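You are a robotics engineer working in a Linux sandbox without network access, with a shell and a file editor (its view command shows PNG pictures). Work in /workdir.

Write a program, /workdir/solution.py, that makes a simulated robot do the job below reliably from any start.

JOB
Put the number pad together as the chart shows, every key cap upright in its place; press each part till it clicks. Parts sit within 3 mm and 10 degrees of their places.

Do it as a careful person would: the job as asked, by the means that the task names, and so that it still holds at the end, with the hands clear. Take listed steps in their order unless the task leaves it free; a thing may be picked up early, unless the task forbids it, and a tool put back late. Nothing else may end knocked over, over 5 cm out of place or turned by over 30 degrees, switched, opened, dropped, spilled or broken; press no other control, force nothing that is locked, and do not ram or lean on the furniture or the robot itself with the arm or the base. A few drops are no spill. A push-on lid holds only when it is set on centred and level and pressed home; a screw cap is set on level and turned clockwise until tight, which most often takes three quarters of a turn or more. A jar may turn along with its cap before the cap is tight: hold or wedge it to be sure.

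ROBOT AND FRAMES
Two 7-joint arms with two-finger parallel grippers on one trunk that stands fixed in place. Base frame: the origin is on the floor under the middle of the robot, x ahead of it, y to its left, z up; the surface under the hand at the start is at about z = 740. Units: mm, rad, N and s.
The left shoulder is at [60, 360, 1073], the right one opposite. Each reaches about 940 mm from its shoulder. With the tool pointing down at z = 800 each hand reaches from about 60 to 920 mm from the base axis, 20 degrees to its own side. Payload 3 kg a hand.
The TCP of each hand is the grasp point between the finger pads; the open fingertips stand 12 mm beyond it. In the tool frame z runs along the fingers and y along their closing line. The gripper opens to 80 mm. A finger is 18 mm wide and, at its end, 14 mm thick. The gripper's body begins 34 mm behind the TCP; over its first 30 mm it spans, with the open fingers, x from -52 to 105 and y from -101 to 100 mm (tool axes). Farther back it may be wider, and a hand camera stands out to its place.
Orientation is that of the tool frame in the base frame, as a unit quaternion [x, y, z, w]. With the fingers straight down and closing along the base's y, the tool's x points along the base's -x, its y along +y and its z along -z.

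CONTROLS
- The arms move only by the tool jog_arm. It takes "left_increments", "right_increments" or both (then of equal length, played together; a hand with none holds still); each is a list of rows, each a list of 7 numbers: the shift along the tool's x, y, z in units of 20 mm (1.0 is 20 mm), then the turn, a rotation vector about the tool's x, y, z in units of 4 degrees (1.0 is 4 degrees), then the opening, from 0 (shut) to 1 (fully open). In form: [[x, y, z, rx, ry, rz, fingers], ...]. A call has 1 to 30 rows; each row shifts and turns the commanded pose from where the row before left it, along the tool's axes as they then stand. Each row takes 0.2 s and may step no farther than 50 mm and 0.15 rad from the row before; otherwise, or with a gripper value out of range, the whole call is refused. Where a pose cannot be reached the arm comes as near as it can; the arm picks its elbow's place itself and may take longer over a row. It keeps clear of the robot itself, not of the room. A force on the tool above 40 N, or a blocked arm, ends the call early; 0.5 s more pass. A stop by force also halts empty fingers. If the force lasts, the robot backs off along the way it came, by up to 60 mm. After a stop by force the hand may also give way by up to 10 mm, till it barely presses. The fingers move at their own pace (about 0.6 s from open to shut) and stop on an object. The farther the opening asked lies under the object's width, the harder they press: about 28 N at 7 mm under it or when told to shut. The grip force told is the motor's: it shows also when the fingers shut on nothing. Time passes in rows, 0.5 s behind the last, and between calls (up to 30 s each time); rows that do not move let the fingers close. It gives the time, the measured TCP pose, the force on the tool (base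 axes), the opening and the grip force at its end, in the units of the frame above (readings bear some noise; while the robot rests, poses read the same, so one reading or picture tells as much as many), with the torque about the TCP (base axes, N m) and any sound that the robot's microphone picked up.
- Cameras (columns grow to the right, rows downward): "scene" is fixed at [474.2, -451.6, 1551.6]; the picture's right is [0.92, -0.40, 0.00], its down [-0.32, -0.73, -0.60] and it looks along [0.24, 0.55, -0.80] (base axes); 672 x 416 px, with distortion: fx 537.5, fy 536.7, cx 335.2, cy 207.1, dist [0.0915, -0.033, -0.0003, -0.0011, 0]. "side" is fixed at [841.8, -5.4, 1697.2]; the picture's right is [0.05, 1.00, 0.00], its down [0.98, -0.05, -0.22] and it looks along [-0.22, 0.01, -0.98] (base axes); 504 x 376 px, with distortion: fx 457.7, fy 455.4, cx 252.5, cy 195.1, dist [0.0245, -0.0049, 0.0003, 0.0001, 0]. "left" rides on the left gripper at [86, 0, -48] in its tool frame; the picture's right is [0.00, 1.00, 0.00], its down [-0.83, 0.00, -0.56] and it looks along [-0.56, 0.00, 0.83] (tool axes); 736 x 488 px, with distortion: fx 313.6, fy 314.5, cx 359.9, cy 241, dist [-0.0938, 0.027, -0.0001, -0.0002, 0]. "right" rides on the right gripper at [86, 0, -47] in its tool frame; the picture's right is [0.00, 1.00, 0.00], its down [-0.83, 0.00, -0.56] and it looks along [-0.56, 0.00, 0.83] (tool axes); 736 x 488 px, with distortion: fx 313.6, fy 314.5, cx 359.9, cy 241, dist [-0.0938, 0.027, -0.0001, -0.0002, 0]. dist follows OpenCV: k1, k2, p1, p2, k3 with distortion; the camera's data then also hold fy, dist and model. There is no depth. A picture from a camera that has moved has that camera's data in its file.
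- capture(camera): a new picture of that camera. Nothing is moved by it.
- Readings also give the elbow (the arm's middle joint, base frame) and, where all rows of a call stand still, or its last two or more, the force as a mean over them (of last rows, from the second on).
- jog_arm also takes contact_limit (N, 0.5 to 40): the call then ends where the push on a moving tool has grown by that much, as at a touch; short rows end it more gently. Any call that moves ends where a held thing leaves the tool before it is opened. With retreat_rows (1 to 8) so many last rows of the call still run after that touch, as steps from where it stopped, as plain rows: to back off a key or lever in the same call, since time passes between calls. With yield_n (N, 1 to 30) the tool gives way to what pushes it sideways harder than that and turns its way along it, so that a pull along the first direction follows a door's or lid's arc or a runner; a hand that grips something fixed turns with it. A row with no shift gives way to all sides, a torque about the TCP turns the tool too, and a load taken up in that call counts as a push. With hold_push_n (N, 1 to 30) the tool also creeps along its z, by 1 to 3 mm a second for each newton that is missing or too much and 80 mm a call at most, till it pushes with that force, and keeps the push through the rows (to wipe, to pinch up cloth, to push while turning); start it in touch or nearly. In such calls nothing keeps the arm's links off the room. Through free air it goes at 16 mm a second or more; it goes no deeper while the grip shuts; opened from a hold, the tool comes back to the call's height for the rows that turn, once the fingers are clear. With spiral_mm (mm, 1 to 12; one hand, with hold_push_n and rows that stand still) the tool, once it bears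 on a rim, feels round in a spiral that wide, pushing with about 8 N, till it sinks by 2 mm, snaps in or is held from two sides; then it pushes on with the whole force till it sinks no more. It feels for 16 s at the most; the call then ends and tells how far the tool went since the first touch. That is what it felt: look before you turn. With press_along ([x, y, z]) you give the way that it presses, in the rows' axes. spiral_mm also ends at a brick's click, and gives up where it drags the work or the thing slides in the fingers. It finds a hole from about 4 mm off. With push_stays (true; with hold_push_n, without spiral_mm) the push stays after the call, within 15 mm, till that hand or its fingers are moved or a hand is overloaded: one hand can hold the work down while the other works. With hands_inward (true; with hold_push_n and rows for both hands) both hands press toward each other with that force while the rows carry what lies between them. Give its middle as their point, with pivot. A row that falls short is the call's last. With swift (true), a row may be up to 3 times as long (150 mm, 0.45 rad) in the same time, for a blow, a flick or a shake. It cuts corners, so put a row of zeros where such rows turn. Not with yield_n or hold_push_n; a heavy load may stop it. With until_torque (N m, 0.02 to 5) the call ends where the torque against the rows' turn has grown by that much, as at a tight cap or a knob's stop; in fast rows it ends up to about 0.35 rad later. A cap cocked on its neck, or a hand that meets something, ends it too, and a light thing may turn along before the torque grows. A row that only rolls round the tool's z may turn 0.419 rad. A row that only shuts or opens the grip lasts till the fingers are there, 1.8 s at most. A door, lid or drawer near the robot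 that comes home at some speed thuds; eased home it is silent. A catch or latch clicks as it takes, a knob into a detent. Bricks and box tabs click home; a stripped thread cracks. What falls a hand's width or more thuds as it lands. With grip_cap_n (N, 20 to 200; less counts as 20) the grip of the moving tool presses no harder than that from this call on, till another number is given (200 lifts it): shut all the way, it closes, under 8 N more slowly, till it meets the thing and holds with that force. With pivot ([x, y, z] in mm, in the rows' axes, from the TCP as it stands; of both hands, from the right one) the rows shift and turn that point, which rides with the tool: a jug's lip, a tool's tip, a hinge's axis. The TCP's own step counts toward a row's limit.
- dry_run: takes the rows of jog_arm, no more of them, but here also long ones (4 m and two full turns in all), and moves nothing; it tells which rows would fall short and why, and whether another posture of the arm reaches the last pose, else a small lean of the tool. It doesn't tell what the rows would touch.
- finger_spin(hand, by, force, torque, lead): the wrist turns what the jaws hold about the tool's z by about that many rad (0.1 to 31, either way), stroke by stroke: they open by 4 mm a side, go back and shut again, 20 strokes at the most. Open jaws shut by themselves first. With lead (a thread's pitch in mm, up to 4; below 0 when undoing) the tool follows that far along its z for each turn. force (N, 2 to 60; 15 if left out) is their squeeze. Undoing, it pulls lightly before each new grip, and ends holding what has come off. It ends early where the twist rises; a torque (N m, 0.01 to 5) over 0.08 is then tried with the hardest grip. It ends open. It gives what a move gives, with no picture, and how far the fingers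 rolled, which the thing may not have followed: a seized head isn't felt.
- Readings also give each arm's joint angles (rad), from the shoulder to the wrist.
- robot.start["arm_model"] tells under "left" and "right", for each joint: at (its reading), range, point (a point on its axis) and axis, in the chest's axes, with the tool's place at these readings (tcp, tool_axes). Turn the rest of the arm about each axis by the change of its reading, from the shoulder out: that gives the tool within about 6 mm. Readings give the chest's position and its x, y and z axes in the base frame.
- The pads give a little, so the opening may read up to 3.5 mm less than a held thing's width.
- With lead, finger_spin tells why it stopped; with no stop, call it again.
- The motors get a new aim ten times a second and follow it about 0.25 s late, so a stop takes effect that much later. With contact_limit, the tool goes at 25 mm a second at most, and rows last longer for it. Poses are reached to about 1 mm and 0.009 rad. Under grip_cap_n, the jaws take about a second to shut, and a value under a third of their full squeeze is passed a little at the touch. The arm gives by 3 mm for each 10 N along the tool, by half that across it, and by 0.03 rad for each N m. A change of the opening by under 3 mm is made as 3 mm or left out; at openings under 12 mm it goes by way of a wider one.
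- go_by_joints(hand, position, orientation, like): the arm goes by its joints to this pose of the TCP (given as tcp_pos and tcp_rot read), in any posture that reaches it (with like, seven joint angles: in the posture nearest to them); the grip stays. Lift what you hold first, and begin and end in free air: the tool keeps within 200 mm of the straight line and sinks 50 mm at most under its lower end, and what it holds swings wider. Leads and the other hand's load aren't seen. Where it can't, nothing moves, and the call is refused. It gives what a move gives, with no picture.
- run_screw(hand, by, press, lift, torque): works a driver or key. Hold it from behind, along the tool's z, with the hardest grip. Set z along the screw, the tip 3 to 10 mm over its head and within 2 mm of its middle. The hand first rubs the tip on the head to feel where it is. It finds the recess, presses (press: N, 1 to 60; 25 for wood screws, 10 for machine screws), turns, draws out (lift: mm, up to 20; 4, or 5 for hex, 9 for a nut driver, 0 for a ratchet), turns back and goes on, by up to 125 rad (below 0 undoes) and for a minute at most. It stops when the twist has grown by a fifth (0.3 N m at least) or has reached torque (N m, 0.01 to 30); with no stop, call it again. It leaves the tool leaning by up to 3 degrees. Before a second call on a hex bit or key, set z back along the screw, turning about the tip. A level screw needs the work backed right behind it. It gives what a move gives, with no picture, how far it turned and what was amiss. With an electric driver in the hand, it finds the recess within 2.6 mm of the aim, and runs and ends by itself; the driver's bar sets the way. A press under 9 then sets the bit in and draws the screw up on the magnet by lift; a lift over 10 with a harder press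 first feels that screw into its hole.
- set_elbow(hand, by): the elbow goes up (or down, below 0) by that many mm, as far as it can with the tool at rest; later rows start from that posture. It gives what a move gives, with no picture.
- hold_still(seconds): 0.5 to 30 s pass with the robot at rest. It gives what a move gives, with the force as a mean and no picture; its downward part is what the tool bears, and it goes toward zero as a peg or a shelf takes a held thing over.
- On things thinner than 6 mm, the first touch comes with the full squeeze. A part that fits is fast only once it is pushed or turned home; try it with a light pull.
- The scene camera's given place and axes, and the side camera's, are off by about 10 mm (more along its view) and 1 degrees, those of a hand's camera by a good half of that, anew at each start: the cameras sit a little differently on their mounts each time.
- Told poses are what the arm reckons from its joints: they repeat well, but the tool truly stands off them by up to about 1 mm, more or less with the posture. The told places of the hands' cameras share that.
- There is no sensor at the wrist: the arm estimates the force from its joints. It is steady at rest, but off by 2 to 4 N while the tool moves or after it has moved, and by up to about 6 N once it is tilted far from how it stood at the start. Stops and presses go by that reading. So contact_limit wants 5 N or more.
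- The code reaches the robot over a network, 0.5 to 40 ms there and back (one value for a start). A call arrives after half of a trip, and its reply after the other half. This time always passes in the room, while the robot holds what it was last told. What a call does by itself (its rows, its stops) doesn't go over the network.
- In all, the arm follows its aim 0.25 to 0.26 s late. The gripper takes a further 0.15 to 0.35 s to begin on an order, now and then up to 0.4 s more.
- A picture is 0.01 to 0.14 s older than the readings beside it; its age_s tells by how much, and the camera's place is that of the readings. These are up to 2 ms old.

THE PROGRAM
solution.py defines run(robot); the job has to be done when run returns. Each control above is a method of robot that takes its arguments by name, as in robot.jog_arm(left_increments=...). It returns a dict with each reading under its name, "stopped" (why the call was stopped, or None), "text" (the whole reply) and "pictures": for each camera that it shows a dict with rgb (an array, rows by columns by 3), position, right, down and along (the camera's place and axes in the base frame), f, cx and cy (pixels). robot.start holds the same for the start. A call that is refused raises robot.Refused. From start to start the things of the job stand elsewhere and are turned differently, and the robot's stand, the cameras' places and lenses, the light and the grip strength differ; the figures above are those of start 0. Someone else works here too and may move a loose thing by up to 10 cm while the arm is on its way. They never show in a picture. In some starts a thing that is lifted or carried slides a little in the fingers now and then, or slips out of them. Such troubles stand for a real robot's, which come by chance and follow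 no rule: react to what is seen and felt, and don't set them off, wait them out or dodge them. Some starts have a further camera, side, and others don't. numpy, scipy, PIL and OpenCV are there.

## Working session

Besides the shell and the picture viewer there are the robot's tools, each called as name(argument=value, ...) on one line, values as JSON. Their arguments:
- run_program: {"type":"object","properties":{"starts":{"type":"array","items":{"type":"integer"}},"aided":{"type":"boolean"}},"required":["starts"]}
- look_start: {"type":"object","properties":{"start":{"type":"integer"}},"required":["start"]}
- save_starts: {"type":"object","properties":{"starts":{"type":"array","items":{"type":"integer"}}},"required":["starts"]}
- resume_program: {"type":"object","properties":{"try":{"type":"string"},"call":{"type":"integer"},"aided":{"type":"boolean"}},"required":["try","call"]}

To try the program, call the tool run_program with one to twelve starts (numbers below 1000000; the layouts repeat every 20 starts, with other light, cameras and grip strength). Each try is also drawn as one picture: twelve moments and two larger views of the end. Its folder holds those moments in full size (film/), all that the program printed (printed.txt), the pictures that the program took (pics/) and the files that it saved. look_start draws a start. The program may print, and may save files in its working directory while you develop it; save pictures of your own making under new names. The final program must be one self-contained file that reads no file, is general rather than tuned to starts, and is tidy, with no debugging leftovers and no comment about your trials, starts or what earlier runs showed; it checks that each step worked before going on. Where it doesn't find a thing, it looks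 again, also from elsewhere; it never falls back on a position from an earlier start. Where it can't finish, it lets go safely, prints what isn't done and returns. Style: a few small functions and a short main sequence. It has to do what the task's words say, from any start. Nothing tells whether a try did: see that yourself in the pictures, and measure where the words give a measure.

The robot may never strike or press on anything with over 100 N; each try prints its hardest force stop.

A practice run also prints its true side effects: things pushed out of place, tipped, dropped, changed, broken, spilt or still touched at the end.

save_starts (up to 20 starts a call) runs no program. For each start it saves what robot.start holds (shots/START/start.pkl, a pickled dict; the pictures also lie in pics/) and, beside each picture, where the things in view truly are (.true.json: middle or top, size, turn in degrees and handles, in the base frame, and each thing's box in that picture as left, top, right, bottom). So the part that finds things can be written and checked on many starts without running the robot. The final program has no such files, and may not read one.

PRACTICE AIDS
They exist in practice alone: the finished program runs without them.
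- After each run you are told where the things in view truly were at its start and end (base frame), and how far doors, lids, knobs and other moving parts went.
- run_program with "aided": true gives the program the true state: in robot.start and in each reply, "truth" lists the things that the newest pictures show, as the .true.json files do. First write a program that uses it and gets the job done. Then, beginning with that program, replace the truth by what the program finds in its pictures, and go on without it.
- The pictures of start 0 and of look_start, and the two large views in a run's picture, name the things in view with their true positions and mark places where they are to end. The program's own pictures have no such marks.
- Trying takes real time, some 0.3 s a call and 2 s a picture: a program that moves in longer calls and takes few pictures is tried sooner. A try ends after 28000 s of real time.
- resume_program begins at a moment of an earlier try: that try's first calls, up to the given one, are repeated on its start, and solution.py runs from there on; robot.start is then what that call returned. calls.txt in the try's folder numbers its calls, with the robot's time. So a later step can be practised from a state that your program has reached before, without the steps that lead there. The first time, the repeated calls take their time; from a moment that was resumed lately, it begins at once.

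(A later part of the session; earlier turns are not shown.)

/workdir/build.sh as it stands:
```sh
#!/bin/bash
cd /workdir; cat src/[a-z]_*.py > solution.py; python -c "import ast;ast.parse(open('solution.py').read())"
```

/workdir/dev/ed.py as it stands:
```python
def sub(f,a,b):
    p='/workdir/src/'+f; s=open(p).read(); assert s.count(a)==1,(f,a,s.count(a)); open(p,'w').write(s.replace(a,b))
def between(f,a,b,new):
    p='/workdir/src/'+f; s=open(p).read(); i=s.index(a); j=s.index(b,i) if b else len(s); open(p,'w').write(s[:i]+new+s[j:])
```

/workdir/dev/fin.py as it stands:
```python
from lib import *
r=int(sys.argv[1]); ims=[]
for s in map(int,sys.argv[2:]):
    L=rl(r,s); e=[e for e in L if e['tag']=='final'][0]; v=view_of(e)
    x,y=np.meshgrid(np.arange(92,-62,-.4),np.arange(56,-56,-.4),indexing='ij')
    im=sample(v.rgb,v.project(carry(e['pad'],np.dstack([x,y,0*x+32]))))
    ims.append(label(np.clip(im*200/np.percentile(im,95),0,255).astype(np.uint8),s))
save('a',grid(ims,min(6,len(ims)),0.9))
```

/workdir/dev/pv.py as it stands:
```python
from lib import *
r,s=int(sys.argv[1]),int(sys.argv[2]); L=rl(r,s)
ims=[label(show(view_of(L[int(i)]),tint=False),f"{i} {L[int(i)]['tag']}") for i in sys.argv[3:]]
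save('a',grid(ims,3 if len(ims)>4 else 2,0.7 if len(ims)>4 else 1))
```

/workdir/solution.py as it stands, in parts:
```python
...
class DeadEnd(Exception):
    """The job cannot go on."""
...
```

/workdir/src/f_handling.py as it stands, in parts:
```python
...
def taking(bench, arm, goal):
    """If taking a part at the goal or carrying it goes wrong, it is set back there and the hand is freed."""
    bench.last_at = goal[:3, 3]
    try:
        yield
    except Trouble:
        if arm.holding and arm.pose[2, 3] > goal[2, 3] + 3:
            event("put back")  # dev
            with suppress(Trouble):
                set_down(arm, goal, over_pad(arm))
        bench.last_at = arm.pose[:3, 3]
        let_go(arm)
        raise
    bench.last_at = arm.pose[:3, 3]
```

```bash
cd /workdir; awk '/picture 278 /,/picture 281 /' runs/030_start10/trace.txt | cut -c1-230; echo; awk '/picture 315 /,/picture 318 /' runs/030_start10/trace.txt | cut -c1-230; cd dev; python pv.py 30 10 277 279 280 315 316 317; cp ../v/a.png ../v/b.png; python fin.py 30 17 18 10
```

```text
   # picture 278 hunt
   stem 2 [ 0.96 -0.18] 0.69
pad shift [ 0.57 -0.22]
EVENT 5 locate at [704.  26.] 0 [702.13  28.2  780.72  90.41   0.07] 0.69
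EVENT 5 rescue left price 11 w 16 from [702.  28. 795.] [-90.   0.   0.] to [695. 125. 764.] [-45.   0.   0.] tilt 0.07
   . l [702.0, 28.0, 829.1] [-90.   0.  -0.] err [-0.1 -0.2  0.2] F [-0.3, 0.5, 1.2] gap 24.0 0.1 t 1753.4 q [ 0.1  0.9  0.5  1.4 -0.5  0.9 -0.8] 
   . l [702.4, 28.2, 824.8] [-90.   0.   0.] err [ 0.3 -0.  -0.4] F [-0.5, 1.2, 0.6] gap 21.1 0.1 t 1754.6 q [ 0.1  0.9  0.5  1.4 -0.5  0.9 -0.8] 
   . l [702.4, 28.1, 824.9] [-90.   0.   0.] err  F [-0.6, 1.1, 0.7] gap 21.1 0.0 t 1755.5 q [ 0.1  0.9  0.5  1.4 -0.5  0.9 -0.8] 
   # picture 279 before rescue
   . l [702.4, 27.9, 812.4] [-90.   0.   0.] err [ 0.3 -0.3  0.2] F [0.0, 2.5, 1.4] gap 21.1 0.1 t 1756.5 q [ 0.1  0.9  0.4  1.4 -0.5  0.9 -0.8] 
   . l [701.9, 28.6, 799.0] [-90.  -0.  -0.] err [-0.2  0.4 -0.2] F [-0.2, 2.2, 1.7] gap 21.1 0.1 t 1757.8 q [ 0.1  1.   0.4  1.4 -0.5  0.9 -0.8] 
   . l [701.8, 28.3, 795.1] [-90.   0.  -0.] err [-0.3  0.1 -0.1] F [-0.4, 1.8, 1.4] gap 21.1 0.1 t 1758.7 q [ 0.1  1.   0.4  1.4 -0.5  0.9 -0.8] 
   . l [702.6, 27.4, 798.3] [-90.   0.  -0.] err  F [1.4, 2.2, 5.2] gap 15.1 17.4 t 1760.6 q [ 0.1  1.   0.4  1.4 -0.5  0.9 -0.8] 
   . l [702.6, 27.4, 798.3] [-90.   0.  -0.] err  F [1.1, 2.3, 5.3] gap 15.1 17.5 t 1761.5 q [ 0.1  1.   0.4  1.4 -0.5  0.9 -0.8] 
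   # picture 280 rescue grip
   . l [701.9, 28.0, 828.3] [-90.   0.  -0.] err [-0.2 -0.2  0. ] F [0.3, -0.4, 0.8] gap 0.0 0.0 t 1762.5 q [ 0.1  0.9  0.5  1.4 -0.5  0.9 -0.8] stopped in row 1 (left hand): the held thing left the tool; the commanded pose is now
   . l [701.8, 28.0, 828.4] [-90.   0.  -0.] err  F [0.3, -0.3, 0.8] gap 5.9 0.0 t 1764.0 q [ 0.1  0.9  0.5  1.4 -0.5  0.9 -0.8] 
   . l [701.8, 28.0, 828.4] [-90.   0.  -0.] err [-0.1  0.   0.1] F [0.1, -0.2, 0.8] gap 5.9 0.1 t 1764.7 q [ 0.1  0.9  0.5  1.4 -0.5  0.9 -0.8] 
EVENT 5 TROUBLE it slipped out of the fingers
   . l [730.3, -21.0, 843.9] [-90.  -0.   0.] err [-0.5 -0.5  0.4] F [-0.8, 1.9, 0.7] gap 0.0 9.2 t 1765.8 q [ 0.2  1.1  0.4  1.1 -0.4  1.1 -0.9] 
   . l [730.3, -19.9, 843.7] [-89.  -0.   0.] err  F [-0.5, 1.3, 0.4] gap 0.0 8.8 t 1766.7 q [ 0.2  1.1  0.4  1.1 -0.4  1.1 -0.9] 
   # picture 281 landed

   # picture 315 before rescue
   . l [701.3, 28.2, 811.9] [-88.  -0.   0.] err [-0.8  0.6 -0.3] F [0.8, 1.0, 2.8] gap 21.1 0.0 t 1923.4 q [ 0.1  0.9  0.5  1.4 -0.5  0.9 -0.8] 
   . l [702.8, 26.6, 799.7] [-88.   0.  -0.] err [ 0.7 -1.   0.5] F [0.6, 1.3, 2.8] gap 21.1 0.0 t 1924.8 q [ 0.1  1.   0.5  1.4 -0.5  0.9 -0.8] 
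   . l [701.8, 28.1, 794.5] [-88.  -0.   0.] err [-0.3  0.5 -0.7] F [0.3, 1.3, 2.4] gap 21.1 0.0 t 1926.0 q [ 0.1  1.   0.5  1.4 -0.5  0.9 -0.8] 
   . l [701.9, 28.1, 794.9] [-88.  -0.   0.] err  F [0.3, 0.9, 2.0] gap 16.5 16.8 t 1927.9 q [ 0.1  1.   0.5  1.4 -0.5  0.9 -0.8] 
   . l [701.9, 28.1, 794.9] [-88.  -0.   0.] err  F [0.5, 1.0, 2.1] gap 16.5 16.8 t 1928.8 q [ 0.1  1.   0.5  1.4 -0.5  0.9 -0.8] 
   # picture 316 rescue grip
   . l [701.7, 28.6, 827.3] [-88.  -0.   0.] err [-0.4  1.  -0.9] F [-0.5, 0.2, -0.1] gap 16.5 17.2 t 1929.6 q [ 0.1  0.9  0.5  1.4 -0.5  0.9 -0.8] 
   . l [695.5, 124.9, 829.0] [-45.  -0.  -1.] err [ 0.3 -0.6  0.8] F [1.1, -1.2, 0.5] gap 7.8 0.0 t 1931.5 q [ 0.   0.7  0.3  1.7 -0.3  0.8 -0.2] stopped in row 7 (left hand): the held thing left the tool; the commanded pose is no
   . l [695.5, 124.8, 828.9] [-45.  -0.  -1.] err  F [0.9, -0.6, 2.1] gap 13.5 0.1 t 1933.2 q [ 0.   0.7  0.3  1.7 -0.3  0.8 -0.2] 
   . l [695.5, 124.8, 828.9] [-45.  -0.  -1.] err [ 0.  -0.1 -0.1] F [0.8, -0.5, 1.8] gap 13.5 0.1 t 1933.9 q [ 0.   0.7  0.3  1.7 -0.3  0.8 -0.2] 
EVENT 5 TROUBLE it slipped out of the fingers
   . l [755.3, -10.1, 842.9] [-45.   0.   0.] err [-0.4 -0.  -0.6] F [0.0, 0.0, 0.7] gap 0.0 35.0 t 1935.8 q [ 0.3  1.1  0.3  0.9 -0.3  1.1 -0.2] 
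   . l [755.3, -9.9, 843.0] [-45.   0.   0.] err  F [0.1, -0.5, 0.5] gap 0.0 34.7 t 1936.7 q [ 0.3  1.1  0.3  0.9 -0.3  1.1 -0.2] 
   # picture 317 landed
   stem 8 [-0.15 -0.02] 0.52
   stem 6 [-0.08 -0.29] 0.52
   stem 2 [-0.04 -0.09] 0.52
pad shift [-0.08 -0.14]
print [0.4  0.45 0.31]
   . l [721.0, -19.6, 843.6] [-105.   -0.    0.] err [-0.3 -0.3  0.1] F [2.0, -0.4, 0.6] gap 0.0 34.6 t 1939.3 q [ 0.2  1.   0.5  1.2 -0.5  1.1 -1.1] 
   . l [720.9, -19.7, 843.6] [-105.   -0.    0.] err  F [2.1, -0.5, 0.6] gap 0.0 34.7 t 1940.3 q [ 0.2  1.   0.5  1.2 -0.5  1.1 -1.1] 
   # picture 318 landed
```

View /workdir/v/b.png

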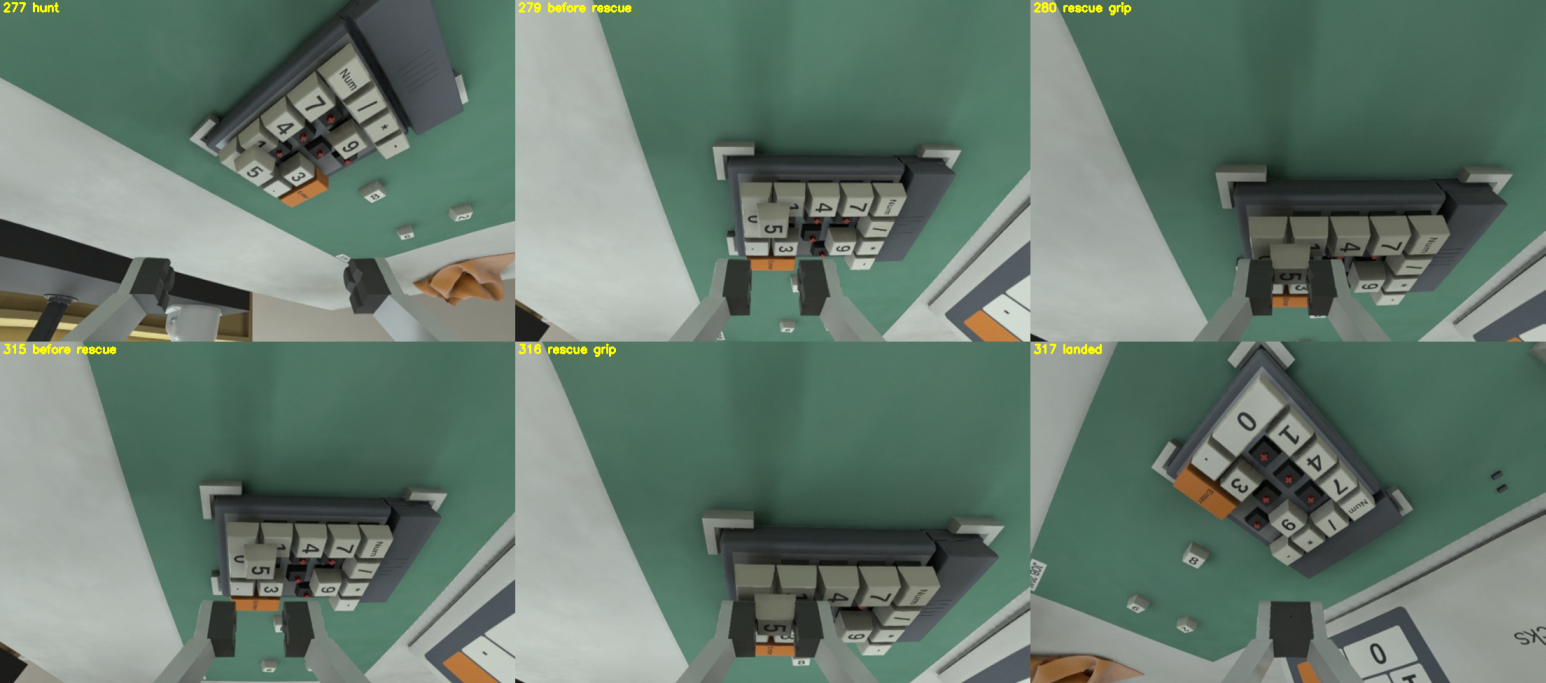

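View /workdir/v/a.png

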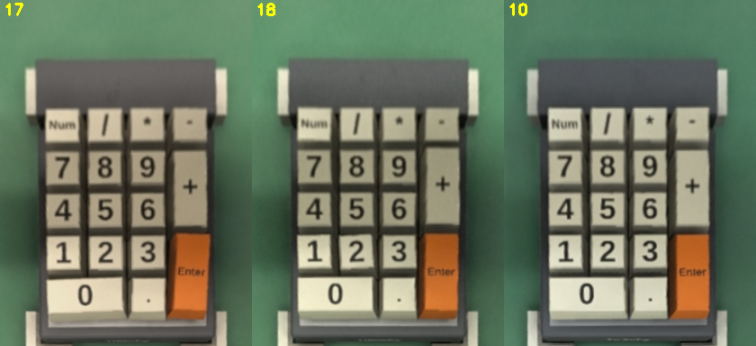

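```bash
cd /workdir; cat dev/drops2.py; cd dev; python - <<'E'
from ed import *
sub('f_handling.py','''    except Trouble:
        if arm.holding''','''    except (Trouble, arm.robot.Refused):
        if arm.holding''')
E
cd ..; cp -r src bak/src_030; ./build.sh; cat dev/drops2.py >> solution.py; cat >> solution.py <<'E'
_fit = fit
def fit(bench, place):
    if place.seat: raise DeadEnd('practice stop')
    _fit(bench, place)
E
```

```text
def dev_setup(robot):
    random = np.random.default_rng(int(abs(robot.start["left_tcp_pos"][0] * 10 + robot.start["right_tcp_pos"][1] * 70)))
    for name, sign in (("cell", 1), ("cell cover", -1)):
        DROPS[name] = []
        for _ in range(3):
            share = random.uniform(0, 1)
            DROPS[name].append([35 * share + random.normal() * 5, sign * 135 * share, *random.normal(size=2) * [14, 6], random.uniform(0, 10)])
_fit = fit
def fit(bench, place):
    if place.seat: raise DeadEnd('practice stop')
    _fit(bench, place)
```

run_program(starts=[0,1,2,9,11])

```text
start 0: the program crashed; ended at 96 s after 85 calls; force stops 0; side effects: none; picture: runs/031_start0/film.png
truly, at the start (base frame, mm): penlight cell middle [849.0, 135.0, 757.0], turned -90.0 degrees; cell cover middle [849.0, -135.0, 755.0], turned -86.0 degrees; key cap middle [672.0, 168.0, 755.0], turned -92.0 degrees; key cap middle [789.0, -157.0, 755.0], turned -68.0 degrees; key cap middle [674.0, 222.0, 755.0], turned -68.0 degrees; key cap middle [787.0, 226.0, 755.0], turned -85.0 degrees; key cap middle [728.0, 113.0, 755.0], turned -89.0 degrees; key cap middle [734.0, -100.0, 755.0], turned 6.0 degrees; key cap middle [673.0, 110.0, 755.0], turned -101.0 degrees; key cap middle [729.0, 227.0, 755.0], turned -82.0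 degrees; key cap middle [730.0, 169.0, 755.0], turned -112.0 degrees; key cap middle [729.0, -216.0, 755.0], turned -10.0 degrees; key cap middle [673.0, -216.0, 755.0], turned -75.0 degrees; key cap middle [790.0, -215.0, 755.0], turned -108.0 degrees; key cap middle [731.0, -157.0, 755.0], turned -74.0 degrees; wide key cap middle [790.0, 111.0, 755.0], turned -109.0 degrees
truly, at the end (base frame, mm): penlight cell middle [849.0, 135.0, 757.0], turned -90.0 degrees; cell cover middle [849.0, -135.0, 755.0], turned -86.0 degrees; key cap middle [672.0, 168.0, 755.0], turned -92.0 degrees; key cap middle [789.0, -157.0, 755.0], turned -68.0 degrees; key cap middle [674.0, 222.0, 755.0], turned -68.0 degrees; key cap middle [787.0, 226.0, 755.0], turned -85.0 degrees; key cap middle [728.0, 113.0, 755.0], turned -89.0 degrees; key cap middle [734.0, -100.0, 755.0], turned 6.0 degrees; key cap middle [673.0, 110.0, 755.0], turned -101.0 degrees; key cap middle [729.0, 227.0, 755.0], turned -82.0 degrees; key cap middle [730.0, 169.0, 755.0], turned -112.0 degrees; key cap middle [729.0, -216.0, 755.0], turned -10.0 degrees; key cap middle [673.0, -216.0, 755.0], turned -75.0 degrees; key cap middle [790.0, -215.0, 755.0], turned -108.0 degrees; key cap middle [731.0, -157.0, 755.0], turned -74.0 degrees; wide key cap middle [790.0, 111.0, 755.0], turned -109.0 degrees
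Traceback (most recent call last):
  File "solution.py", line 1876, in run
    fit(bench, place)
    ~~~^^^^^^^^^^^^^^
  File "solution.py", line 1904, in fit
    _fit(bench, place)
    ~~~~^^^^^^^^^^^^^^
  File "solution.py", line 1900, in fit
    _fit(bench, place)
    ~~~~^^^^^^^^^^^^^^
  File "solution.py", line 1900, in fit
    _fit(bench, place)
    ~~~~^^^^^^^^^^^^^^
  File "solution.py", line 1900, in fit
    _fit(bench, place)
    ~~~~^^^^^^^^^^^^^^
RecursionError: maximum recursion depth exceeded

start 1: the program crashed; ended at 98 s after 85 calls; force stops 0; side effects: none; picture: runs/031_start1/film.png
truly, at the start (base frame, mm): penlight cell middle [849.0, 135.0, 757.0], turned -90.0 degrees; cell cover middle [849.0, -135.0, 755.0], turned -86.0 degrees; key cap middle [672.0, 168.0, 755.0], turned -92.0 degrees; key cap middle [789.0, -157.0, 755.0], turned -68.0 degrees; key cap middle [674.0, 222.0, 755.0], turned -68.0 degrees; key cap middle [787.0, 226.0, 755.0], turned -85.0 degrees; key cap middle [728.0, 113.0, 755.0], turned -89.0 degrees; key cap middle [734.0, -100.0, 755.0], turned 6.0 degrees; key cap middle [673.0, 110.0, 755.0], turned -101.0 degrees; key cap middle [729.0, 227.0, 755.0], turned -82.0 degrees; key cap middle [730.0, 169.0, 755.0], turned -112.0 degrees; key cap middle [729.0, -216.0, 755.0], turned -10.0 degrees; key cap middle [673.0, -216.0, 755.0], turned -75.0 degrees; key cap middle [790.0, -215.0, 755.0], turned -108.0 degrees; key cap middle [731.0, -157.0, 755.0], turned -74.0 degrees; wide key cap middle [790.0, 111.0, 755.0], turned -109.0 degrees
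truly, at the end (base frame, mm): penlight cell middle [849.0, 135.0, 757.0], turned -90.0 degrees; cell cover middle [849.0, -135.0, 755.0], turned -86.0 degrees; key cap middle [672.0, 168.0, 755.0], turned -92.0 degrees; key cap middle [789.0, -157.0, 755.0], turned -68.0 degrees; key cap middle [674.0, 222.0, 755.0], turned -68.0 degrees; key cap middle [787.0, 226.0, 755.0], turned -85.0 degrees; key cap middle [728.0, 113.0, 755.0], turned -89.0 degrees; key cap middle [734.0, -100.0, 755.0], turned 6.0 degrees; key cap middle [673.0, 110.0, 755.0], turned -101.0 degrees; key cap middle [729.0, 227.0, 755.0], turned -82.0 degrees; key cap middle [730.0, 169.0, 755.0], turned -112.0 degrees; key cap middle [729.0, -216.0, 755.0], turned -10.0 degrees; key cap middle [673.0, -216.0, 755.0], turned -75.0 degrees; key cap middle [790.0, -215.0, 755.0], turned -108.0 degrees; key cap middle [731.0, -157.0, 755.0], turned -74.0 degrees; wide key cap middle [790.0, 111.0, 755.0], turned -109.0 degrees
Traceback (most recent call last):
  File "solution.py", line 1876, in run
    fit(bench, place)
    ~~~^^^^^^^^^^^^^^
  File "solution.py", line 1904, in fit
    _fit(bench, place)
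    ~~~~^^^^^^^^^^^^^^
  File "solution.py", line 1900, in fit
    _fit(bench, place)
    ~~~~^^^^^^^^^^^^^^
  File "solution.py", line 1900, in fit
    _fit(bench, place)
    ~~~~^^^^^^^^^^^^^^
  File "solution.py", line 1900, in fit
    _fit(bench, place)
    ~~~~^^^^^^^^^^^^^^
RecursionError: maximum recursion depth exceeded

start 2: the program crashed; ended at 96 s after 85 calls; force stops 0; side effects: none; picture: runs/031_start2/film.png
truly, at the start (base frame, mm): penlight cell middle [849.0, 135.0, 757.0], turned -90.0 degrees; cell cover middle [849.0, -135.0, 755.0], turned -86.0 degrees; key cap middle [672.0, 168.0, 755.0], turned -92.0 degrees; key cap middle [789.0, -157.0, 755.0], turned -68.0 degrees; key cap middle [674.0, 222.0, 755.0], turned -68.0 degrees; key cap middle [787.0, 226.0, 755.0], turned -85.0 degrees; key cap middle [728.0, 113.0, 755.0], turned -89.0 degrees; key cap middle [733.0, -100.0, 755.0], turned 6.0 degrees; key cap middle [673.0, 110.0, 755.0], turned -101.0 degrees; key cap middle [729.0, 227.0, 755.0], turned -82.0 degrees; key cap middle [730.0, 169.0, 755.0], turned -112.0 degrees; key cap middle [729.0, -216.0, 755.0], turned -10.0 degrees; key cap middle [673.0, -216.0, 755.0], turned -75.0 degrees; key cap middle [790.0, -215.0, 755.0], turned -108.0 degrees; key cap middle [731.0, -157.0, 755.0], turned -74.0 degrees; wide key cap middle [790.0, 111.0, 755.0], turned -109.0 degrees
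truly, at the end (base frame, mm): penlight cell middle [849.0, 135.0, 757.0], turned -90.0 degrees; cell cover middle [849.0, -135.0, 755.0], turned -86.0 degrees; key cap middle [672.0, 168.0, 755.0], turned -92.0 degrees; key cap middle [789.0, -157.0, 755.0], turned -68.0 degrees; key cap middle [674.0, 222.0, 755.0], turned -68.0 degrees; key cap middle [787.0, 226.0, 755.0], turned -85.0 degrees; key cap middle [728.0, 113.0, 755.0], turned -89.0 degrees; key cap middle [733.0, -100.0, 755.0], turned 6.0 degrees; key cap middle [673.0, 110.0, 755.0], turned -101.0 degrees; key cap middle [729.0, 227.0, 755.0], turned -82.0 degrees; key cap middle [730.0, 169.0, 755.0], turned -112.0 degrees; key cap middle [729.0, -216.0, 755.0], turned -10.0 degrees; key cap middle [673.0, -216.0, 755.0], turned -75.0 degrees; key cap middle [790.0, -215.0, 755.0], turned -108.0 degrees; key cap middle [731.0, -157.0, 755.0], turned -74.0 degrees; wide key cap middle [790.0, 111.0, 755.0], turned -109.0 degrees
Traceback (most recent call last):
  File "solution.py", line 1876, in run
    fit(bench, place)
    ~~~^^^^^^^^^^^^^^
  File "solution.py", line 1904, in fit
    _fit(bench, place)
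    ~~~~^^^^^^^^^^^^^^
  File "solution.py", line 1900, in fit
    _fit(bench, place)
    ~~~~^^^^^^^^^^^^^^
  File "solution.py", line 1900, in fit
    _fit(bench, place)
    ~~~~^^^^^^^^^^^^^^
  File "solution.py", line 1900, in fit
    _fit(bench, place)
    ~~~~^^^^^^^^^^^^^^
RecursionError: maximum recursion depth exceeded

start 9: the program crashed; ended at 101 s after 88 calls; force stops 0; side effects: none; picture: runs/031_start9/film.png
truly, at the start (base frame, mm): penlight cell middle [849.0, 135.0, 757.0], turned -90.0 degrees; cell cover middle [849.0, -135.0, 755.0], turned -86.0 degrees; key cap middle [672.0, 168.0, 755.0], turned -92.0 degrees; key cap middle [789.0, -157.0, 755.0], turned -68.0 degrees; key cap middle [674.0, 222.0, 755.0], turned -68.0 degrees; key cap middle [787.0, 226.0, 755.0], turned -85.0 degrees; key cap middle [728.0, 113.0, 755.0], turned -89.0 degrees; key cap middle [733.0, -100.0, 755.0], turned 6.0 degrees; key cap middle [673.0, 110.0, 755.0], turned -101.0 degrees; key cap middle [729.0, 227.0, 755.0], turned -82.0 degrees; key cap middle [730.0, 169.0, 755.0], turned -112.0 degrees; key cap middle [729.0, -216.0, 755.0], turned -10.0 degrees; key cap middle [673.0, -216.0, 755.0], turned -75.0 degrees; key cap middle [790.0, -215.0, 755.0], turned -108.0 degrees; key cap middle [731.0, -157.0, 755.0], turned -74.0 degrees; wide key cap middle [790.0, 111.0, 755.0], turned -109.0 degrees
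truly, at the end (base frame, mm): penlight cell middle [849.0, 135.0, 757.0], turned -90.0 degrees; cell cover middle [849.0, -135.0, 755.0], turned -86.0 degrees; key cap middle [672.0, 168.0, 755.0], turned -92.0 degrees; key cap middle [789.0, -157.0, 755.0], turned -68.0 degrees; key cap middle [674.0, 222.0, 755.0], turned -68.0 degrees; key cap middle [787.0, 226.0, 755.0], turned -85.0 degrees; key cap middle [728.0, 113.0, 755.0], turned -89.0 degrees; key cap middle [733.0, -100.0, 755.0], turned 6.0 degrees; key cap middle [673.0, 110.0, 755.0], turned -101.0 degrees; key cap middle [729.0, 227.0, 755.0], turned -82.0 degrees; key cap middle [730.0, 169.0, 755.0], turned -112.0 degrees; key cap middle [729.0, -216.0, 755.0], turned -10.0 degrees; key cap middle [673.0, -216.0, 755.0], turned -75.0 degrees; key cap middle [790.0, -215.0, 755.0], turned -108.0 degrees; key cap middle [731.0, -157.0, 755.0], turned -74.0 degrees; wide key cap middle [790.0, 111.0, 755.0], turned -109.0 degrees
Traceback (most recent call last):
  File "solution.py", line 1876, in run
    fit(bench, place)
    ~~~^^^^^^^^^^^^^^
  File "solution.py", line 1904, in fit
    _fit(bench, place)
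    ~~~~^^^^^^^^^^^^^^
  File "solution.py", line 1900, in fit
    _fit(bench, place)
    ~~~~^^^^^^^^^^^^^^
  File "solution.py", line 1900, in fit
    _fit(bench, place)
    ~~~~^^^^^^^^^^^^^^
  File "solution.py", line 1900, in fit
    _fit(bench, place)
    ~~~~^^^^^^^^^^^^^^
RecursionError: maximum recursion depth exceeded

start 11: the program crashed; ended at 99 s after 85 calls; force stops 0; side effects: none; picture: runs/031_start11/film.png
truly, at the start (base frame, mm): penlight cell middle [849.0, 135.0, 757.0], turned -90.0 degrees; cell cover middle [849.0, -135.0, 755.0], turned -86.0 degrees; key cap middle [672.0, 168.0, 755.0], turned -92.0 degrees; key cap middle [789.0, -157.0, 755.0], turned -68.0 degrees; key cap middle [674.0, 222.0, 755.0], turned -68.0 degrees; key cap middle [787.0, 226.0, 755.0], turned -85.0 degrees; key cap middle [728.0, 113.0, 755.0], turned -89.0 degrees; key cap middle [734.0, -100.0, 755.0], turned 6.0 degrees; key cap middle [673.0, 110.0, 755.0], turned -101.0 degrees; key cap middle [729.0, 227.0, 755.0], turned -82.0 degrees; key cap middle [730.0, 169.0, 755.0], turned -112.0 degrees; key cap middle [729.0, -216.0, 755.0], turned -10.0 degrees; key cap middle [673.0, -216.0, 755.0], turned -75.0 degrees; key cap middle [790.0, -215.0, 755.0], turned -108.0 degrees; key cap middle [731.0, -157.0, 755.0], turned -74.0 degrees; wide key cap middle [790.0, 111.0, 755.0], turned -109.0 degrees
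truly, at the end (base frame, mm): penlight cell middle [849.0, 135.0, 757.0], turned -90.0 degrees; cell cover middle [849.0, -135.0, 755.0], turned -86.0 degrees; key cap middle [672.0, 168.0, 755.0], turned -92.0 degrees; key cap middle [789.0, -157.0, 755.0], turned -68.0 degrees; key cap middle [674.0, 222.0, 755.0], turned -68.0 degrees; key cap middle [787.0, 226.0, 755.0], turned -85.0 degrees; key cap middle [728.0, 113.0, 755.0], turned -89.0 degrees; key cap middle [734.0, -100.0, 755.0], turned 6.0 degrees; key cap middle [673.0, 110.0, 755.0], turned -101.0 degrees; key cap middle [729.0, 227.0, 755.0], turned -82.0 degrees; key cap middle [730.0, 169.0, 755.0], turned -112.0 degrees; key cap middle [729.0, -216.0, 755.0], turned -10.0 degrees; key cap middle [673.0, -216.0, 755.0], turned -75.0 degrees; key cap middle [790.0, -215.0, 755.0], turned -108.0 degrees; key cap middle [731.0, -157.0, 755.0], turned -74.0 degrees; wide key cap middle [790.0, 111.0, 755.0], turned -109.0 degrees
Traceback (most recent call last):
  File "solution.py", line 1876, in run
    fit(bench, place)
    ~~~^^^^^^^^^^^^^^
  File "solution.py", line 1904, in fit
    _fit(bench, place)
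    ~~~~^^^^^^^^^^^^^^
  File "solution.py", line 1900, in fit
    _fit(bench, place)
    ~~~~^^^^^^^^^^^^^^
  File "solution.py", line 1900, in fit
    _fit(bench, place)
    ~~~~^^^^^^^^^^^^^^
  File "solution.py", line 1900, in fit
    _fit(bench, place)
    ~~~~^^^^^^^^^^^^^^
RecursionError: maximum recursion depth exceeded
```

```bash
cd /workdir; ./build.sh; cat dev/drops2.py >> solution.py; grep -c "^_fit" solution.py
```

```text
1
```

run_program(starts=[0,1,2,9])

```text
start 0: the program ran to its end; ended at 1366 s after 898 calls; force stops 0; side effects: none; picture: runs/032_start0/film.png
truly, at the start (base frame, mm): penlight cell middle [849.0, 135.0, 757.0], turned -90.0 degrees; cell cover middle [849.0, -135.0, 755.0], turned -86.0 degrees; key cap middle [672.0, 168.0, 755.0], turned -92.0 degrees; key cap middle [789.0, -157.0, 755.0], turned -68.0 degrees; key cap middle [674.0, 222.0, 755.0], turned -68.0 degrees; key cap middle [787.0, 226.0, 755.0], turned -85.0 degrees; key cap middle [728.0, 113.0, 755.0], turned -89.0 degrees; key cap middle [734.0, -100.0, 755.0], turned 6.0 degrees; key cap middle [673.0, 110.0, 755.0], turned -101.0 degrees; key cap middle [729.0, 227.0, 755.0], turned -82.0 degrees; key cap middle [730.0, 169.0, 755.0], turned -112.0 degrees; key cap middle [729.0, -216.0, 755.0], turned -10.0 degrees; key cap middle [673.0, -216.0, 755.0], turned -75.0 degrees; key cap middle [790.0, -215.0, 755.0], turned -108.0 degrees; key cap middle [731.0, -157.0, 755.0], turned -74.0 degrees; wide key cap middle [790.0, 111.0, 755.0], turned -109.0 degrees
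truly, at the end (base frame, mm): penlight cell middle [796.0, 6.0, 761.0], turned -91.0 degrees; cell cover middle [796.0, 6.0, 765.0], turned -90.0 degrees; key cap middle [672.0, 168.0, 755.0], turned -92.0 degrees; key cap middle [785.0, -265.0, 755.0], turned -45.0 degrees; key cap middle [674.0, 222.0, 755.0], turned -68.0 degrees; key cap middle [787.0, 226.0, 755.0], turned -85.0 degrees; key cap middle [728.0, 113.0, 755.0], turned -89.0 degrees; key cap middle [734.0, -100.0, 755.0], turned 6.0 degrees; key cap middle [673.0, 110.0, 755.0], turned -101.0 degrees; key cap middle [729.0, 227.0, 755.0], turned -82.0 degrees; key cap middle [730.0, 169.0, 755.0], turned -112.0 degrees; key cap middle [729.0, -216.0, 755.0], turned -10.0 degrees; key cap middle [673.0, -216.0, 755.0], turned -75.0 degrees; key cap middle [791.0, -215.0, 755.0], turned -108.0 degrees; key cap middle [731.0, -157.0, 755.0], turned -74.0 degrees; wide key cap middle [790.0, 111.0, 755.0], turned -109.0 degrees
ose
cell cover #91 locate at [801. -69.] 4 [793.17 -30.05 775.39 141.78 173.81] 0.82
cell cover #91 way up [793.15 -28.92 764.96 141.78   6.19]
cell cover #91 rescue right price 24 w 26 from [799. -23. 782.] [ 52.   5. -10.] to [ 724. -265.  766.] [-0.  0. -5.] tilt 0.18
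cell cover #99 drop [ 19. -68.  25.   2.   4.]
cell cover #99 TROUBLE dropped on purpose
cell cover #99 detour
cell cover #115 locate at [ 813. -113.] 4 [ 851.62  -87.08  749.45 -173.1     8.7 ] 0.8
cell cover #115 way up [ 853.19  -86.88  759.83 -173.1   171.3 ]
cell cover #115 push right price 85 from [868. -80. 773.] [195. -10.  40.] by [-21.  -6.   0.]
cell cover #128 locate at [852. -87.] 4 [ 853.23  -86.98  760.01 -173.17  170.39] 0.79
cell cover #128 way up [ 853.23  -86.98  760.01 -173.17  170.39]
cell cover #128 push right price 81 from [864. -81. 775.] [195. -10.  40.] by [-21.  -6.   0.]
cell cover #141 locate at [852. -87.] 0 [ 811.24  -94.92  749.6  -157.85    1.6 ] 0.96
cell cover #141 locate at [852. -87.] 4 [ 839.18  -91.48  749.72 -173.66    1.03] 0.76
cell cover #141 way up [ 839.19  -91.29  760.22 -173.66  178.97]
cell cover #141 rescue right price 15 w 16 from [808. -96. 764.] [22. -0. -5.] to [ 782. -268.  764.] [45. -0. -5.] tilt 0.16
cell cover #157 locate at [ 782. -267.] 4 [ 725.08 -197.36  802.04  160.27   91.42] 0.01
cell cover #163 locate at [ 677. -267.] 4 [ 732.05 -208.9   808.22   90.76   92.8 ] 0.02
cell cover #169 locate at [ 782. -373.] 4 [ 738.66 -454.77  779.01 -157.79  122.09] 0.07
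cell cover #175 locate at [ 782. -162.] 4 [838.33 -96.01 749.7    6.21   8.97] 0.62
cell cover #175 way up [839.95 -95.77 760.08   6.21 171.03]
cell cover #175 rescue right price 238 w 34 from [ 841. -126.  767.] [ 81.  -5. -10.] to [ 655. -274.  768.] [ -0.   0. -10.] tilt 179.04
cell cover #191 locate at [ 655. -273.] 4 [ 690.3  -272.7   759.14  -89.95  179.41] 0.73
cell cover #191 way up [ 690.3  -272.7   759.14  -89.95  179.41]
cell cover #191 rescue right price 143 w 25 from [ 648. -273.  766.] [180.  -0.  45.] to [ 774. -113.  838.] [ 90.   0. -65.] tilt 69.99
cell cover #199 drop [  6. -25.  12.   2.   3.]
cell cover #199 TROUBLE dropped on purpose
cell cover #215 locate at [800. -71.] 4 [ 795.79  -35.    759.41 -179.03   10.63] 0.72
cell cover #215 way up [ 795.79  -35.    759.41 -179.03   10.63]
cell cover #215 rescue right price 20 w 25 from [796. -52. 770.] [ 91.  -0. -10.] to [ 670. -265.  763.] [-0.  0.  0.] tilt 0.57
Stopped: practice stop.
undone 17
end 1365.9

start 1: the program ran to its end; ended at 580 s after 420 calls; force stops 0; side effects: none; picture: runs/032_start1/film.png
truly, at the start (base frame, mm): penlight cell middle [849.0, 135.0, 757.0], turned -90.0 degrees; cell cover middle [849.0, -135.0, 755.0], turned -86.0 degrees; key cap middle [672.0, 168.0, 755.0], turned -92.0 degrees; key cap middle [789.0, -157.0, 755.0], turned -68.0 degrees; key cap middle [674.0, 222.0, 755.0], turned -68.0 degrees; key cap middle [787.0, 226.0, 755.0], turned -85.0 degrees; key cap middle [728.0, 113.0, 755.0], turned -89.0 degrees; key cap middle [734.0, -100.0, 755.0], turned 6.0 degrees; key cap middle [673.0, 110.0, 755.0], turned -101.0 degrees; key cap middle [729.0, 227.0, 755.0], turned -82.0 degrees; key cap middle [730.0,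 169.0, 755.0], turned -112.0 degrees; key cap middle [729.0, -216.0, 755.0], turned -10.0 degrees; key cap middle [673.0, -216.0, 755.0], turned -75.0 degrees; key cap middle [790.0, -215.0, 755.0], turned -108.0 degrees; key cap middle [731.0, -157.0, 755.0], turned -74.0 degrees; wide key cap middle [790.0, 111.0, 755.0], turned -109.0 degrees
truly, at the end (base frame, mm): penlight cell middle [906.0, -17.0, 747.0], turned 92.0 degrees; cell cover middle [849.0, -135.0, 755.0], turned -86.0 degrees; key cap middle [672.0, 168.0, 755.0], turned -92.0 degrees; key cap middle [789.0, -157.0, 755.0], turned -68.0 degrees; key cap middle [674.0, 222.0, 755.0], turned -68.0 degrees; key cap middle [787.0, 226.0, 755.0], turned -85.0 degrees; key cap middle [728.0, 113.0, 755.0], turned -89.0 degrees; key cap middle [734.0, -100.0, 755.0], turned 6.0 degrees; key cap middle [673.0, 110.0, 755.0], turned -101.0 degrees; key cap middle [729.0, 227.0, 755.0], turned -82.0 degrees; key cap middle [730.0, 169.0, 755.0], turned -112.0 degrees; key cap middle [729.0, -216.0, 755.0], turned -10.0 degrees; key cap middle [673.0, -216.0, 755.0], turned -75.0 degrees; key cap middle [790.0, -215.0, 755.0], turned -108.0 degrees; key cap middle [731.0, -157.0, 755.0], turned -74.0 degrees; wide key cap middle [790.0, 111.0, 755.0], turned -109.0 degrees
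cell #22 detour
cell #24 drop [ 22. 104. -27.  -0.   2.]
cell #24 TROUBLE dropped on purpose
cell #40 locate at [817. 109.] 3 [817.59  84.52 763.52 175.43 174.97] 0.77
cell #40 rescue left price 31 w 14 from [816.  83. 767.] [-95.   5.  -0.] to [786. 275. 768.] [-15.   0.   0.] tilt 174.97
cell #48 drop [ 13.  60. -21.   9.   0.]
cell #48 TROUBLE dropped on purpose
cell #64 locate at [808.  65.] 3 [870.96  81.21 749.97  28.46   4.7 ] 0.84
cell #64 rescue left price 43 w 51 from [867.  81. 766.] [-167.   -0.   30.] to [773. 278. 767.] [-90.   0.   0.] tilt 25.31
cell #72 drop [ 5. 13. -7. -5.  6.]
cell #72 TROUBLE dropped on purpose
cell #88 locate at [799.  18.] 3 [734.34  39.38 798.42 -68.03 111.63] -0.01
cell #94 locate at [694.  18.] 3 [757.05  24.61 799.1  -90.5   94.64] 0.05
cell #100 locate at [799. -87.] 3 [735.19 -28.81 800.11 -40.73  76.71] 0.06
cell #106 locate at [799. 124.] 3 [714.42  47.7  792.58 100.72 108.13] 0.02
cell #106 detour
cell #110 locate at [905.  18.] 3 [ 910.35  -17.88  752.53 -176.79  145.7 ] 0.74
Stopped: a part lies where the fingers cannot get it.
undone 19
end 579.9

start 2: the program ran to its end; ended at 537 s after 384 calls; force stops 0; side effects: none; picture: runs/032_start2/film.png
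truly, at the start (base frame, mm): penlight cell middle [849.0, 135.0, 757.0], turned -90.0 degrees; cell cover middle [849.0, -135.0, 755.0], turned -86.0 degrees; key cap middle [672.0, 168.0, 755.0], turned -92.0 degrees; key cap middle [789.0, -157.0, 755.0], turned -68.0 degrees; key cap middle [674.0, 222.0, 755.0], turned -68.0 degrees; key cap middle [787.0, 226.0, 755.0], turned -85.0 degrees; key cap middle [728.0, 113.0, 755.0], turned -89.0 degrees; key cap middle [733.0, -100.0, 755.0], turned 6.0 degrees; key cap middle [673.0, 110.0, 755.0], turned -101.0 degrees; key cap middle [729.0, 227.0, 755.0], turned -82.0 degrees; key cap middle [730.0, 169.0, 755.0], turned -112.0 degrees; key cap middle [729.0, -216.0, 755.0], turned -10.0 degrees; key cap middle [673.0, -216.0, 755.0], turned -75.0 degrees; key cap middle [790.0, -215.0, 755.0], turned -108.0 degrees; key cap middle [731.0, -157.0, 755.0], turned -74.0 degrees; wide key cap middle [790.0, 111.0, 755.0], turned -109.0 degrees
truly, at the end (base frame, mm): penlight cell middle [923.0, 107.0, 747.0], turned -91.0 degrees; cell cover middle [849.0, -135.0, 755.0], turned -86.0 degrees; key cap middle [672.0, 168.0, 755.0], turned -92.0 degrees; key cap middle [789.0, -157.0, 755.0], turned -68.0 degrees; key cap middle [674.0, 222.0, 755.0], turned -68.0 degrees; key cap middle [787.0, 226.0, 755.0], turned -85.0 degrees; key cap middle [728.0, 113.0, 755.0], turned -89.0 degrees; key cap middle [733.0, -100.0, 755.0], turned 6.0 degrees; key cap middle [673.0, 110.0, 755.0], turned -101.0 degrees; key cap middle [729.0, 227.0, 755.0], turned -82.0 degrees; key cap middle [730.0, 169.0, 755.0], turned -112.0 degrees; key cap middle [729.0, -216.0, 755.0], turned -10.0 degrees; key cap middle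 [673.0, -216.0, 755.0], turned -75.0 degrees; key cap middle [790.0, -215.0, 755.0], turned -108.0 degrees; key cap middle [731.0, -157.0, 755.0], turned -74.0 degrees; wide key cap middle [790.0, 111.0, 755.0], turned -109.0 degrees
cell #22 detour
cell #24 drop [ 3. 16. 13. -5.  5.]
cell #24 TROUBLE dropped on purpose
cell #40 locate at [797.  20.] 3 [ 826.88   16.74  769.28 -107.92  160.04] 0.82
cell #40 rescue left price 31 w 14 from [819.  18. 774.] [-201.    0.   15.] to [736. 271. 768.] [-165.    0.   30.] tilt 165.84
cell #48 drop [11. 20. 17.  4.  2.]
cell #48 detour
cell #48 not there [ 0.47  1.37  0.1   0.45 -0.42  1.4  -0.95]
cell #48 not there [ 0.5   1.35  0.01  0.46 -0.34  1.4  -0.96]
cell #48 put back
cell #48 TROUBLE the left hand did not get to [806.  24. 836.]
cell #60 drop [ 27.  79. -23.   0.   1.]
cell #60 TROUBLE dropped on purpose
cell #76 locate at [822.  83.] 3 [749.47  12.49 792.85 143.89  76.26] 0.07
cell #82 locate at [717.  83.] 3 [741.93  24.15 797.69  17.38  95.36] 0.02
cell #88 locate at [822. -23.] 3 [749.77  46.13 791.16 -49.9   69.03] 0.01
cell #94 locate at [822. 189.] 3 [771.73  99.53 780.17 -88.53  68.09] 0.01
cell #94 detour
cell #98 locate at [928.  83.] 3 [ 914.25  105.28  749.51 -139.45   93.67] 0.6
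Stopped: a part lies where the fingers cannot get it.
undone 19
end 537.0

start 9: the program ran to its end; ended at 1458 s after 930 calls; force stops 0; side effects: none; picture: runs/032_start9/film.png
truly, at the start (base frame, mm): penlight cell middle [849.0, 135.0, 757.0], turned -90.0 degrees; cell cover middle [849.0, -135.0, 755.0], turned -86.0 degrees; key cap middle [672.0, 168.0, 755.0], turned -92.0 degrees; key cap middle [789.0, -157.0, 755.0], turned -68.0 degrees; key cap middle [674.0, 222.0, 755.0], turned -68.0 degrees; key cap middle [787.0, 226.0, 755.0], turned -85.0 degrees; key cap middle [728.0, 113.0, 755.0], turned -89.0 degrees; key cap middle [733.0, -100.0, 755.0], turned 6.0 degrees; key cap middle [673.0, 110.0, 755.0], turned -101.0 degrees; key cap middle [729.0, 227.0, 755.0], turned -82.0 degrees; key cap middle [730.0, 169.0, 755.0], turned -112.0 degrees; key cap middle [729.0, -216.0, 755.0], turned -10.0 degrees; key cap middle [673.0, -216.0, 755.0], turned -75.0 degrees; key cap middle [790.0, -215.0, 755.0], turned -108.0 degrees; key cap middle [731.0, -157.0, 755.0], turned -74.0 degrees; wide key cap middle [790.0, 111.0, 755.0], turned -109.0 degrees
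truly, at the end (base frame, mm): penlight cell middle [796.0, 5.0, 760.0], turned -90.0 degrees; cell cover middle [796.0, 5.0, 765.0], turned 90.0 degrees; key cap middle [671.0, 168.0, 755.0], turned -92.0 degrees; key cap middle [789.0, -157.0, 755.0], turned -68.0 degrees; key cap middle [674.0, 222.0, 755.0], turned -68.0 degrees; key cap middle [787.0, 226.0, 755.0], turned -85.0 degrees; key cap middle [728.0, 113.0, 755.0], turned -89.0 degrees; key cap middle [733.0, -100.0, 755.0], turned 6.0 degrees; key cap middle [673.0, 110.0, 755.0], turned -101.0 degrees; key cap middle [729.0, 227.0, 755.0], turned -82.0 degrees; key cap middle [730.0, 169.0, 755.0], turned -112.0 degrees; key cap middle [729.0, -216.0, 755.0], turned -10.0 degrees; key cap middle [673.0, -216.0, 755.0], turned -75.0 degrees; key cap middle [790.0, -215.0, 755.0], turned -108.0 degrees; key cap middle [731.0, -157.0, 755.0], turned -74.0 degrees; wide key cap middle [716.0, 86.0, 755.0], turned -19.0 degrees
] 1 [774.22 275.01 749.67 -15.41   1.06] 0.97
cell #81 rescue left price 11 w 16 from [774. 275. 763.] [-15.   0.   0.] to [774. 274. 763.] [-15.   0.   0.] tilt 0.96
cell #82 TROUBLE it is no longer where it was seen
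cell #83 detour
cell cover #96 rescue right price 47 w 26 from [ 848. -138.  768.] [ 94. -10.   0.] to [ 723. -266.  768.] [-0.  0.  0.] tilt 0.05
cell cover #104 drop [ 21. -71. -39.   5.   5.]
cell cover #104 detour
cell cover #104 TROUBLE dropped on purpose
cell cover #120 locate at [ 818. -113.] 4 [859.97 -40.58 760.25  -4.3  171.25] 0.49
cell cover #120 way up [859.97 -40.58 760.25  -4.3  171.25]
cell cover #120 push right price 119 from [874. -33. 774.] [195. -10.  40.] by [-21.  -6.   0.]
cell cover #133 locate at [859. -41.] 4 [858.7  -40.1  749.89  -3.13   8.55] 0.71
cell cover #133 way up [860.25 -40.27 760.28  -3.13 171.45]
cell cover #133 push right price 120 from [874. -33. 774.] [195. -10.  40.] by [-25.  -7.   0.]
cell cover #146 locate at [859. -40.] 4 [853.73 -41.19 748.94 176.93   0.42] 0.7
cell cover #146 way up [853.8  -41.24 759.44 176.93 179.58]
cell cover #146 push right price 124 from [870. -38. 772.] [180. -10.  40.] by [-22.   0.   0.]
cell cover #159 locate at [854. -41.] 4 [842.6  -41.21 749.6  178.95   8.17] 0.71
cell cover #159 way up [844.09 -41.21 760.   178.95 171.83]
cell cover #159 rescue right price 254 w 31 from [840. -82. 766.] [ 74.  -0. -25.] to [ 752. -257.  833.] [180.   0.  40.] tilt 113.78
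cell cover #175 locate at [ 753. -257.] 4 [ 777.78 -257.44  748.82   90.08    0.85] 0.7
cell cover #175 way up [ 777.77 -257.28  759.32   90.08  179.15]
cell cover #175 rescue right price 150 w 25 from [ 736. -257.  766.] [180.  -0.  40.] to [ 833. -139.  838.] [-60.   0. -65.] tilt 75.03
cell cover #181 rescue right price 18 w 25 from [ 821. -119.  765.] [120.   0.  15.] to [ 719. -264.  765.] [-0.  0. 15.] tilt 0.0
cell cover #181 detour
cell cover #189 drop [  24. -112.    1.    8.    1.]
cell cover #189 TROUBLE dropped on purpose
cell cover #199 rescue right price 16 w 25 from [ 821. -107.  765.] [ 90.  -0. -15.] to [ 723. -265.  765.] [ -0.   0. -15.] tilt 0.0
cell cover #207 drop [ 23. -91.  15.  -5.   2.]
cell cover #207 not there [ 0.27  1.38  0.13  0.42 -0.18  1.45 -1.19]
cell cover #207 not there [ 0.24  1.37  0.27  0.44 -0.32  1.46 -1.19]
cell cover #207 put back
cell cover #207 TROUBLE the right hand did not get to [ 819. -133.  834.]
cell cover #208 detour
Stopped: practice stop.
undone 17
end 1458.3
```

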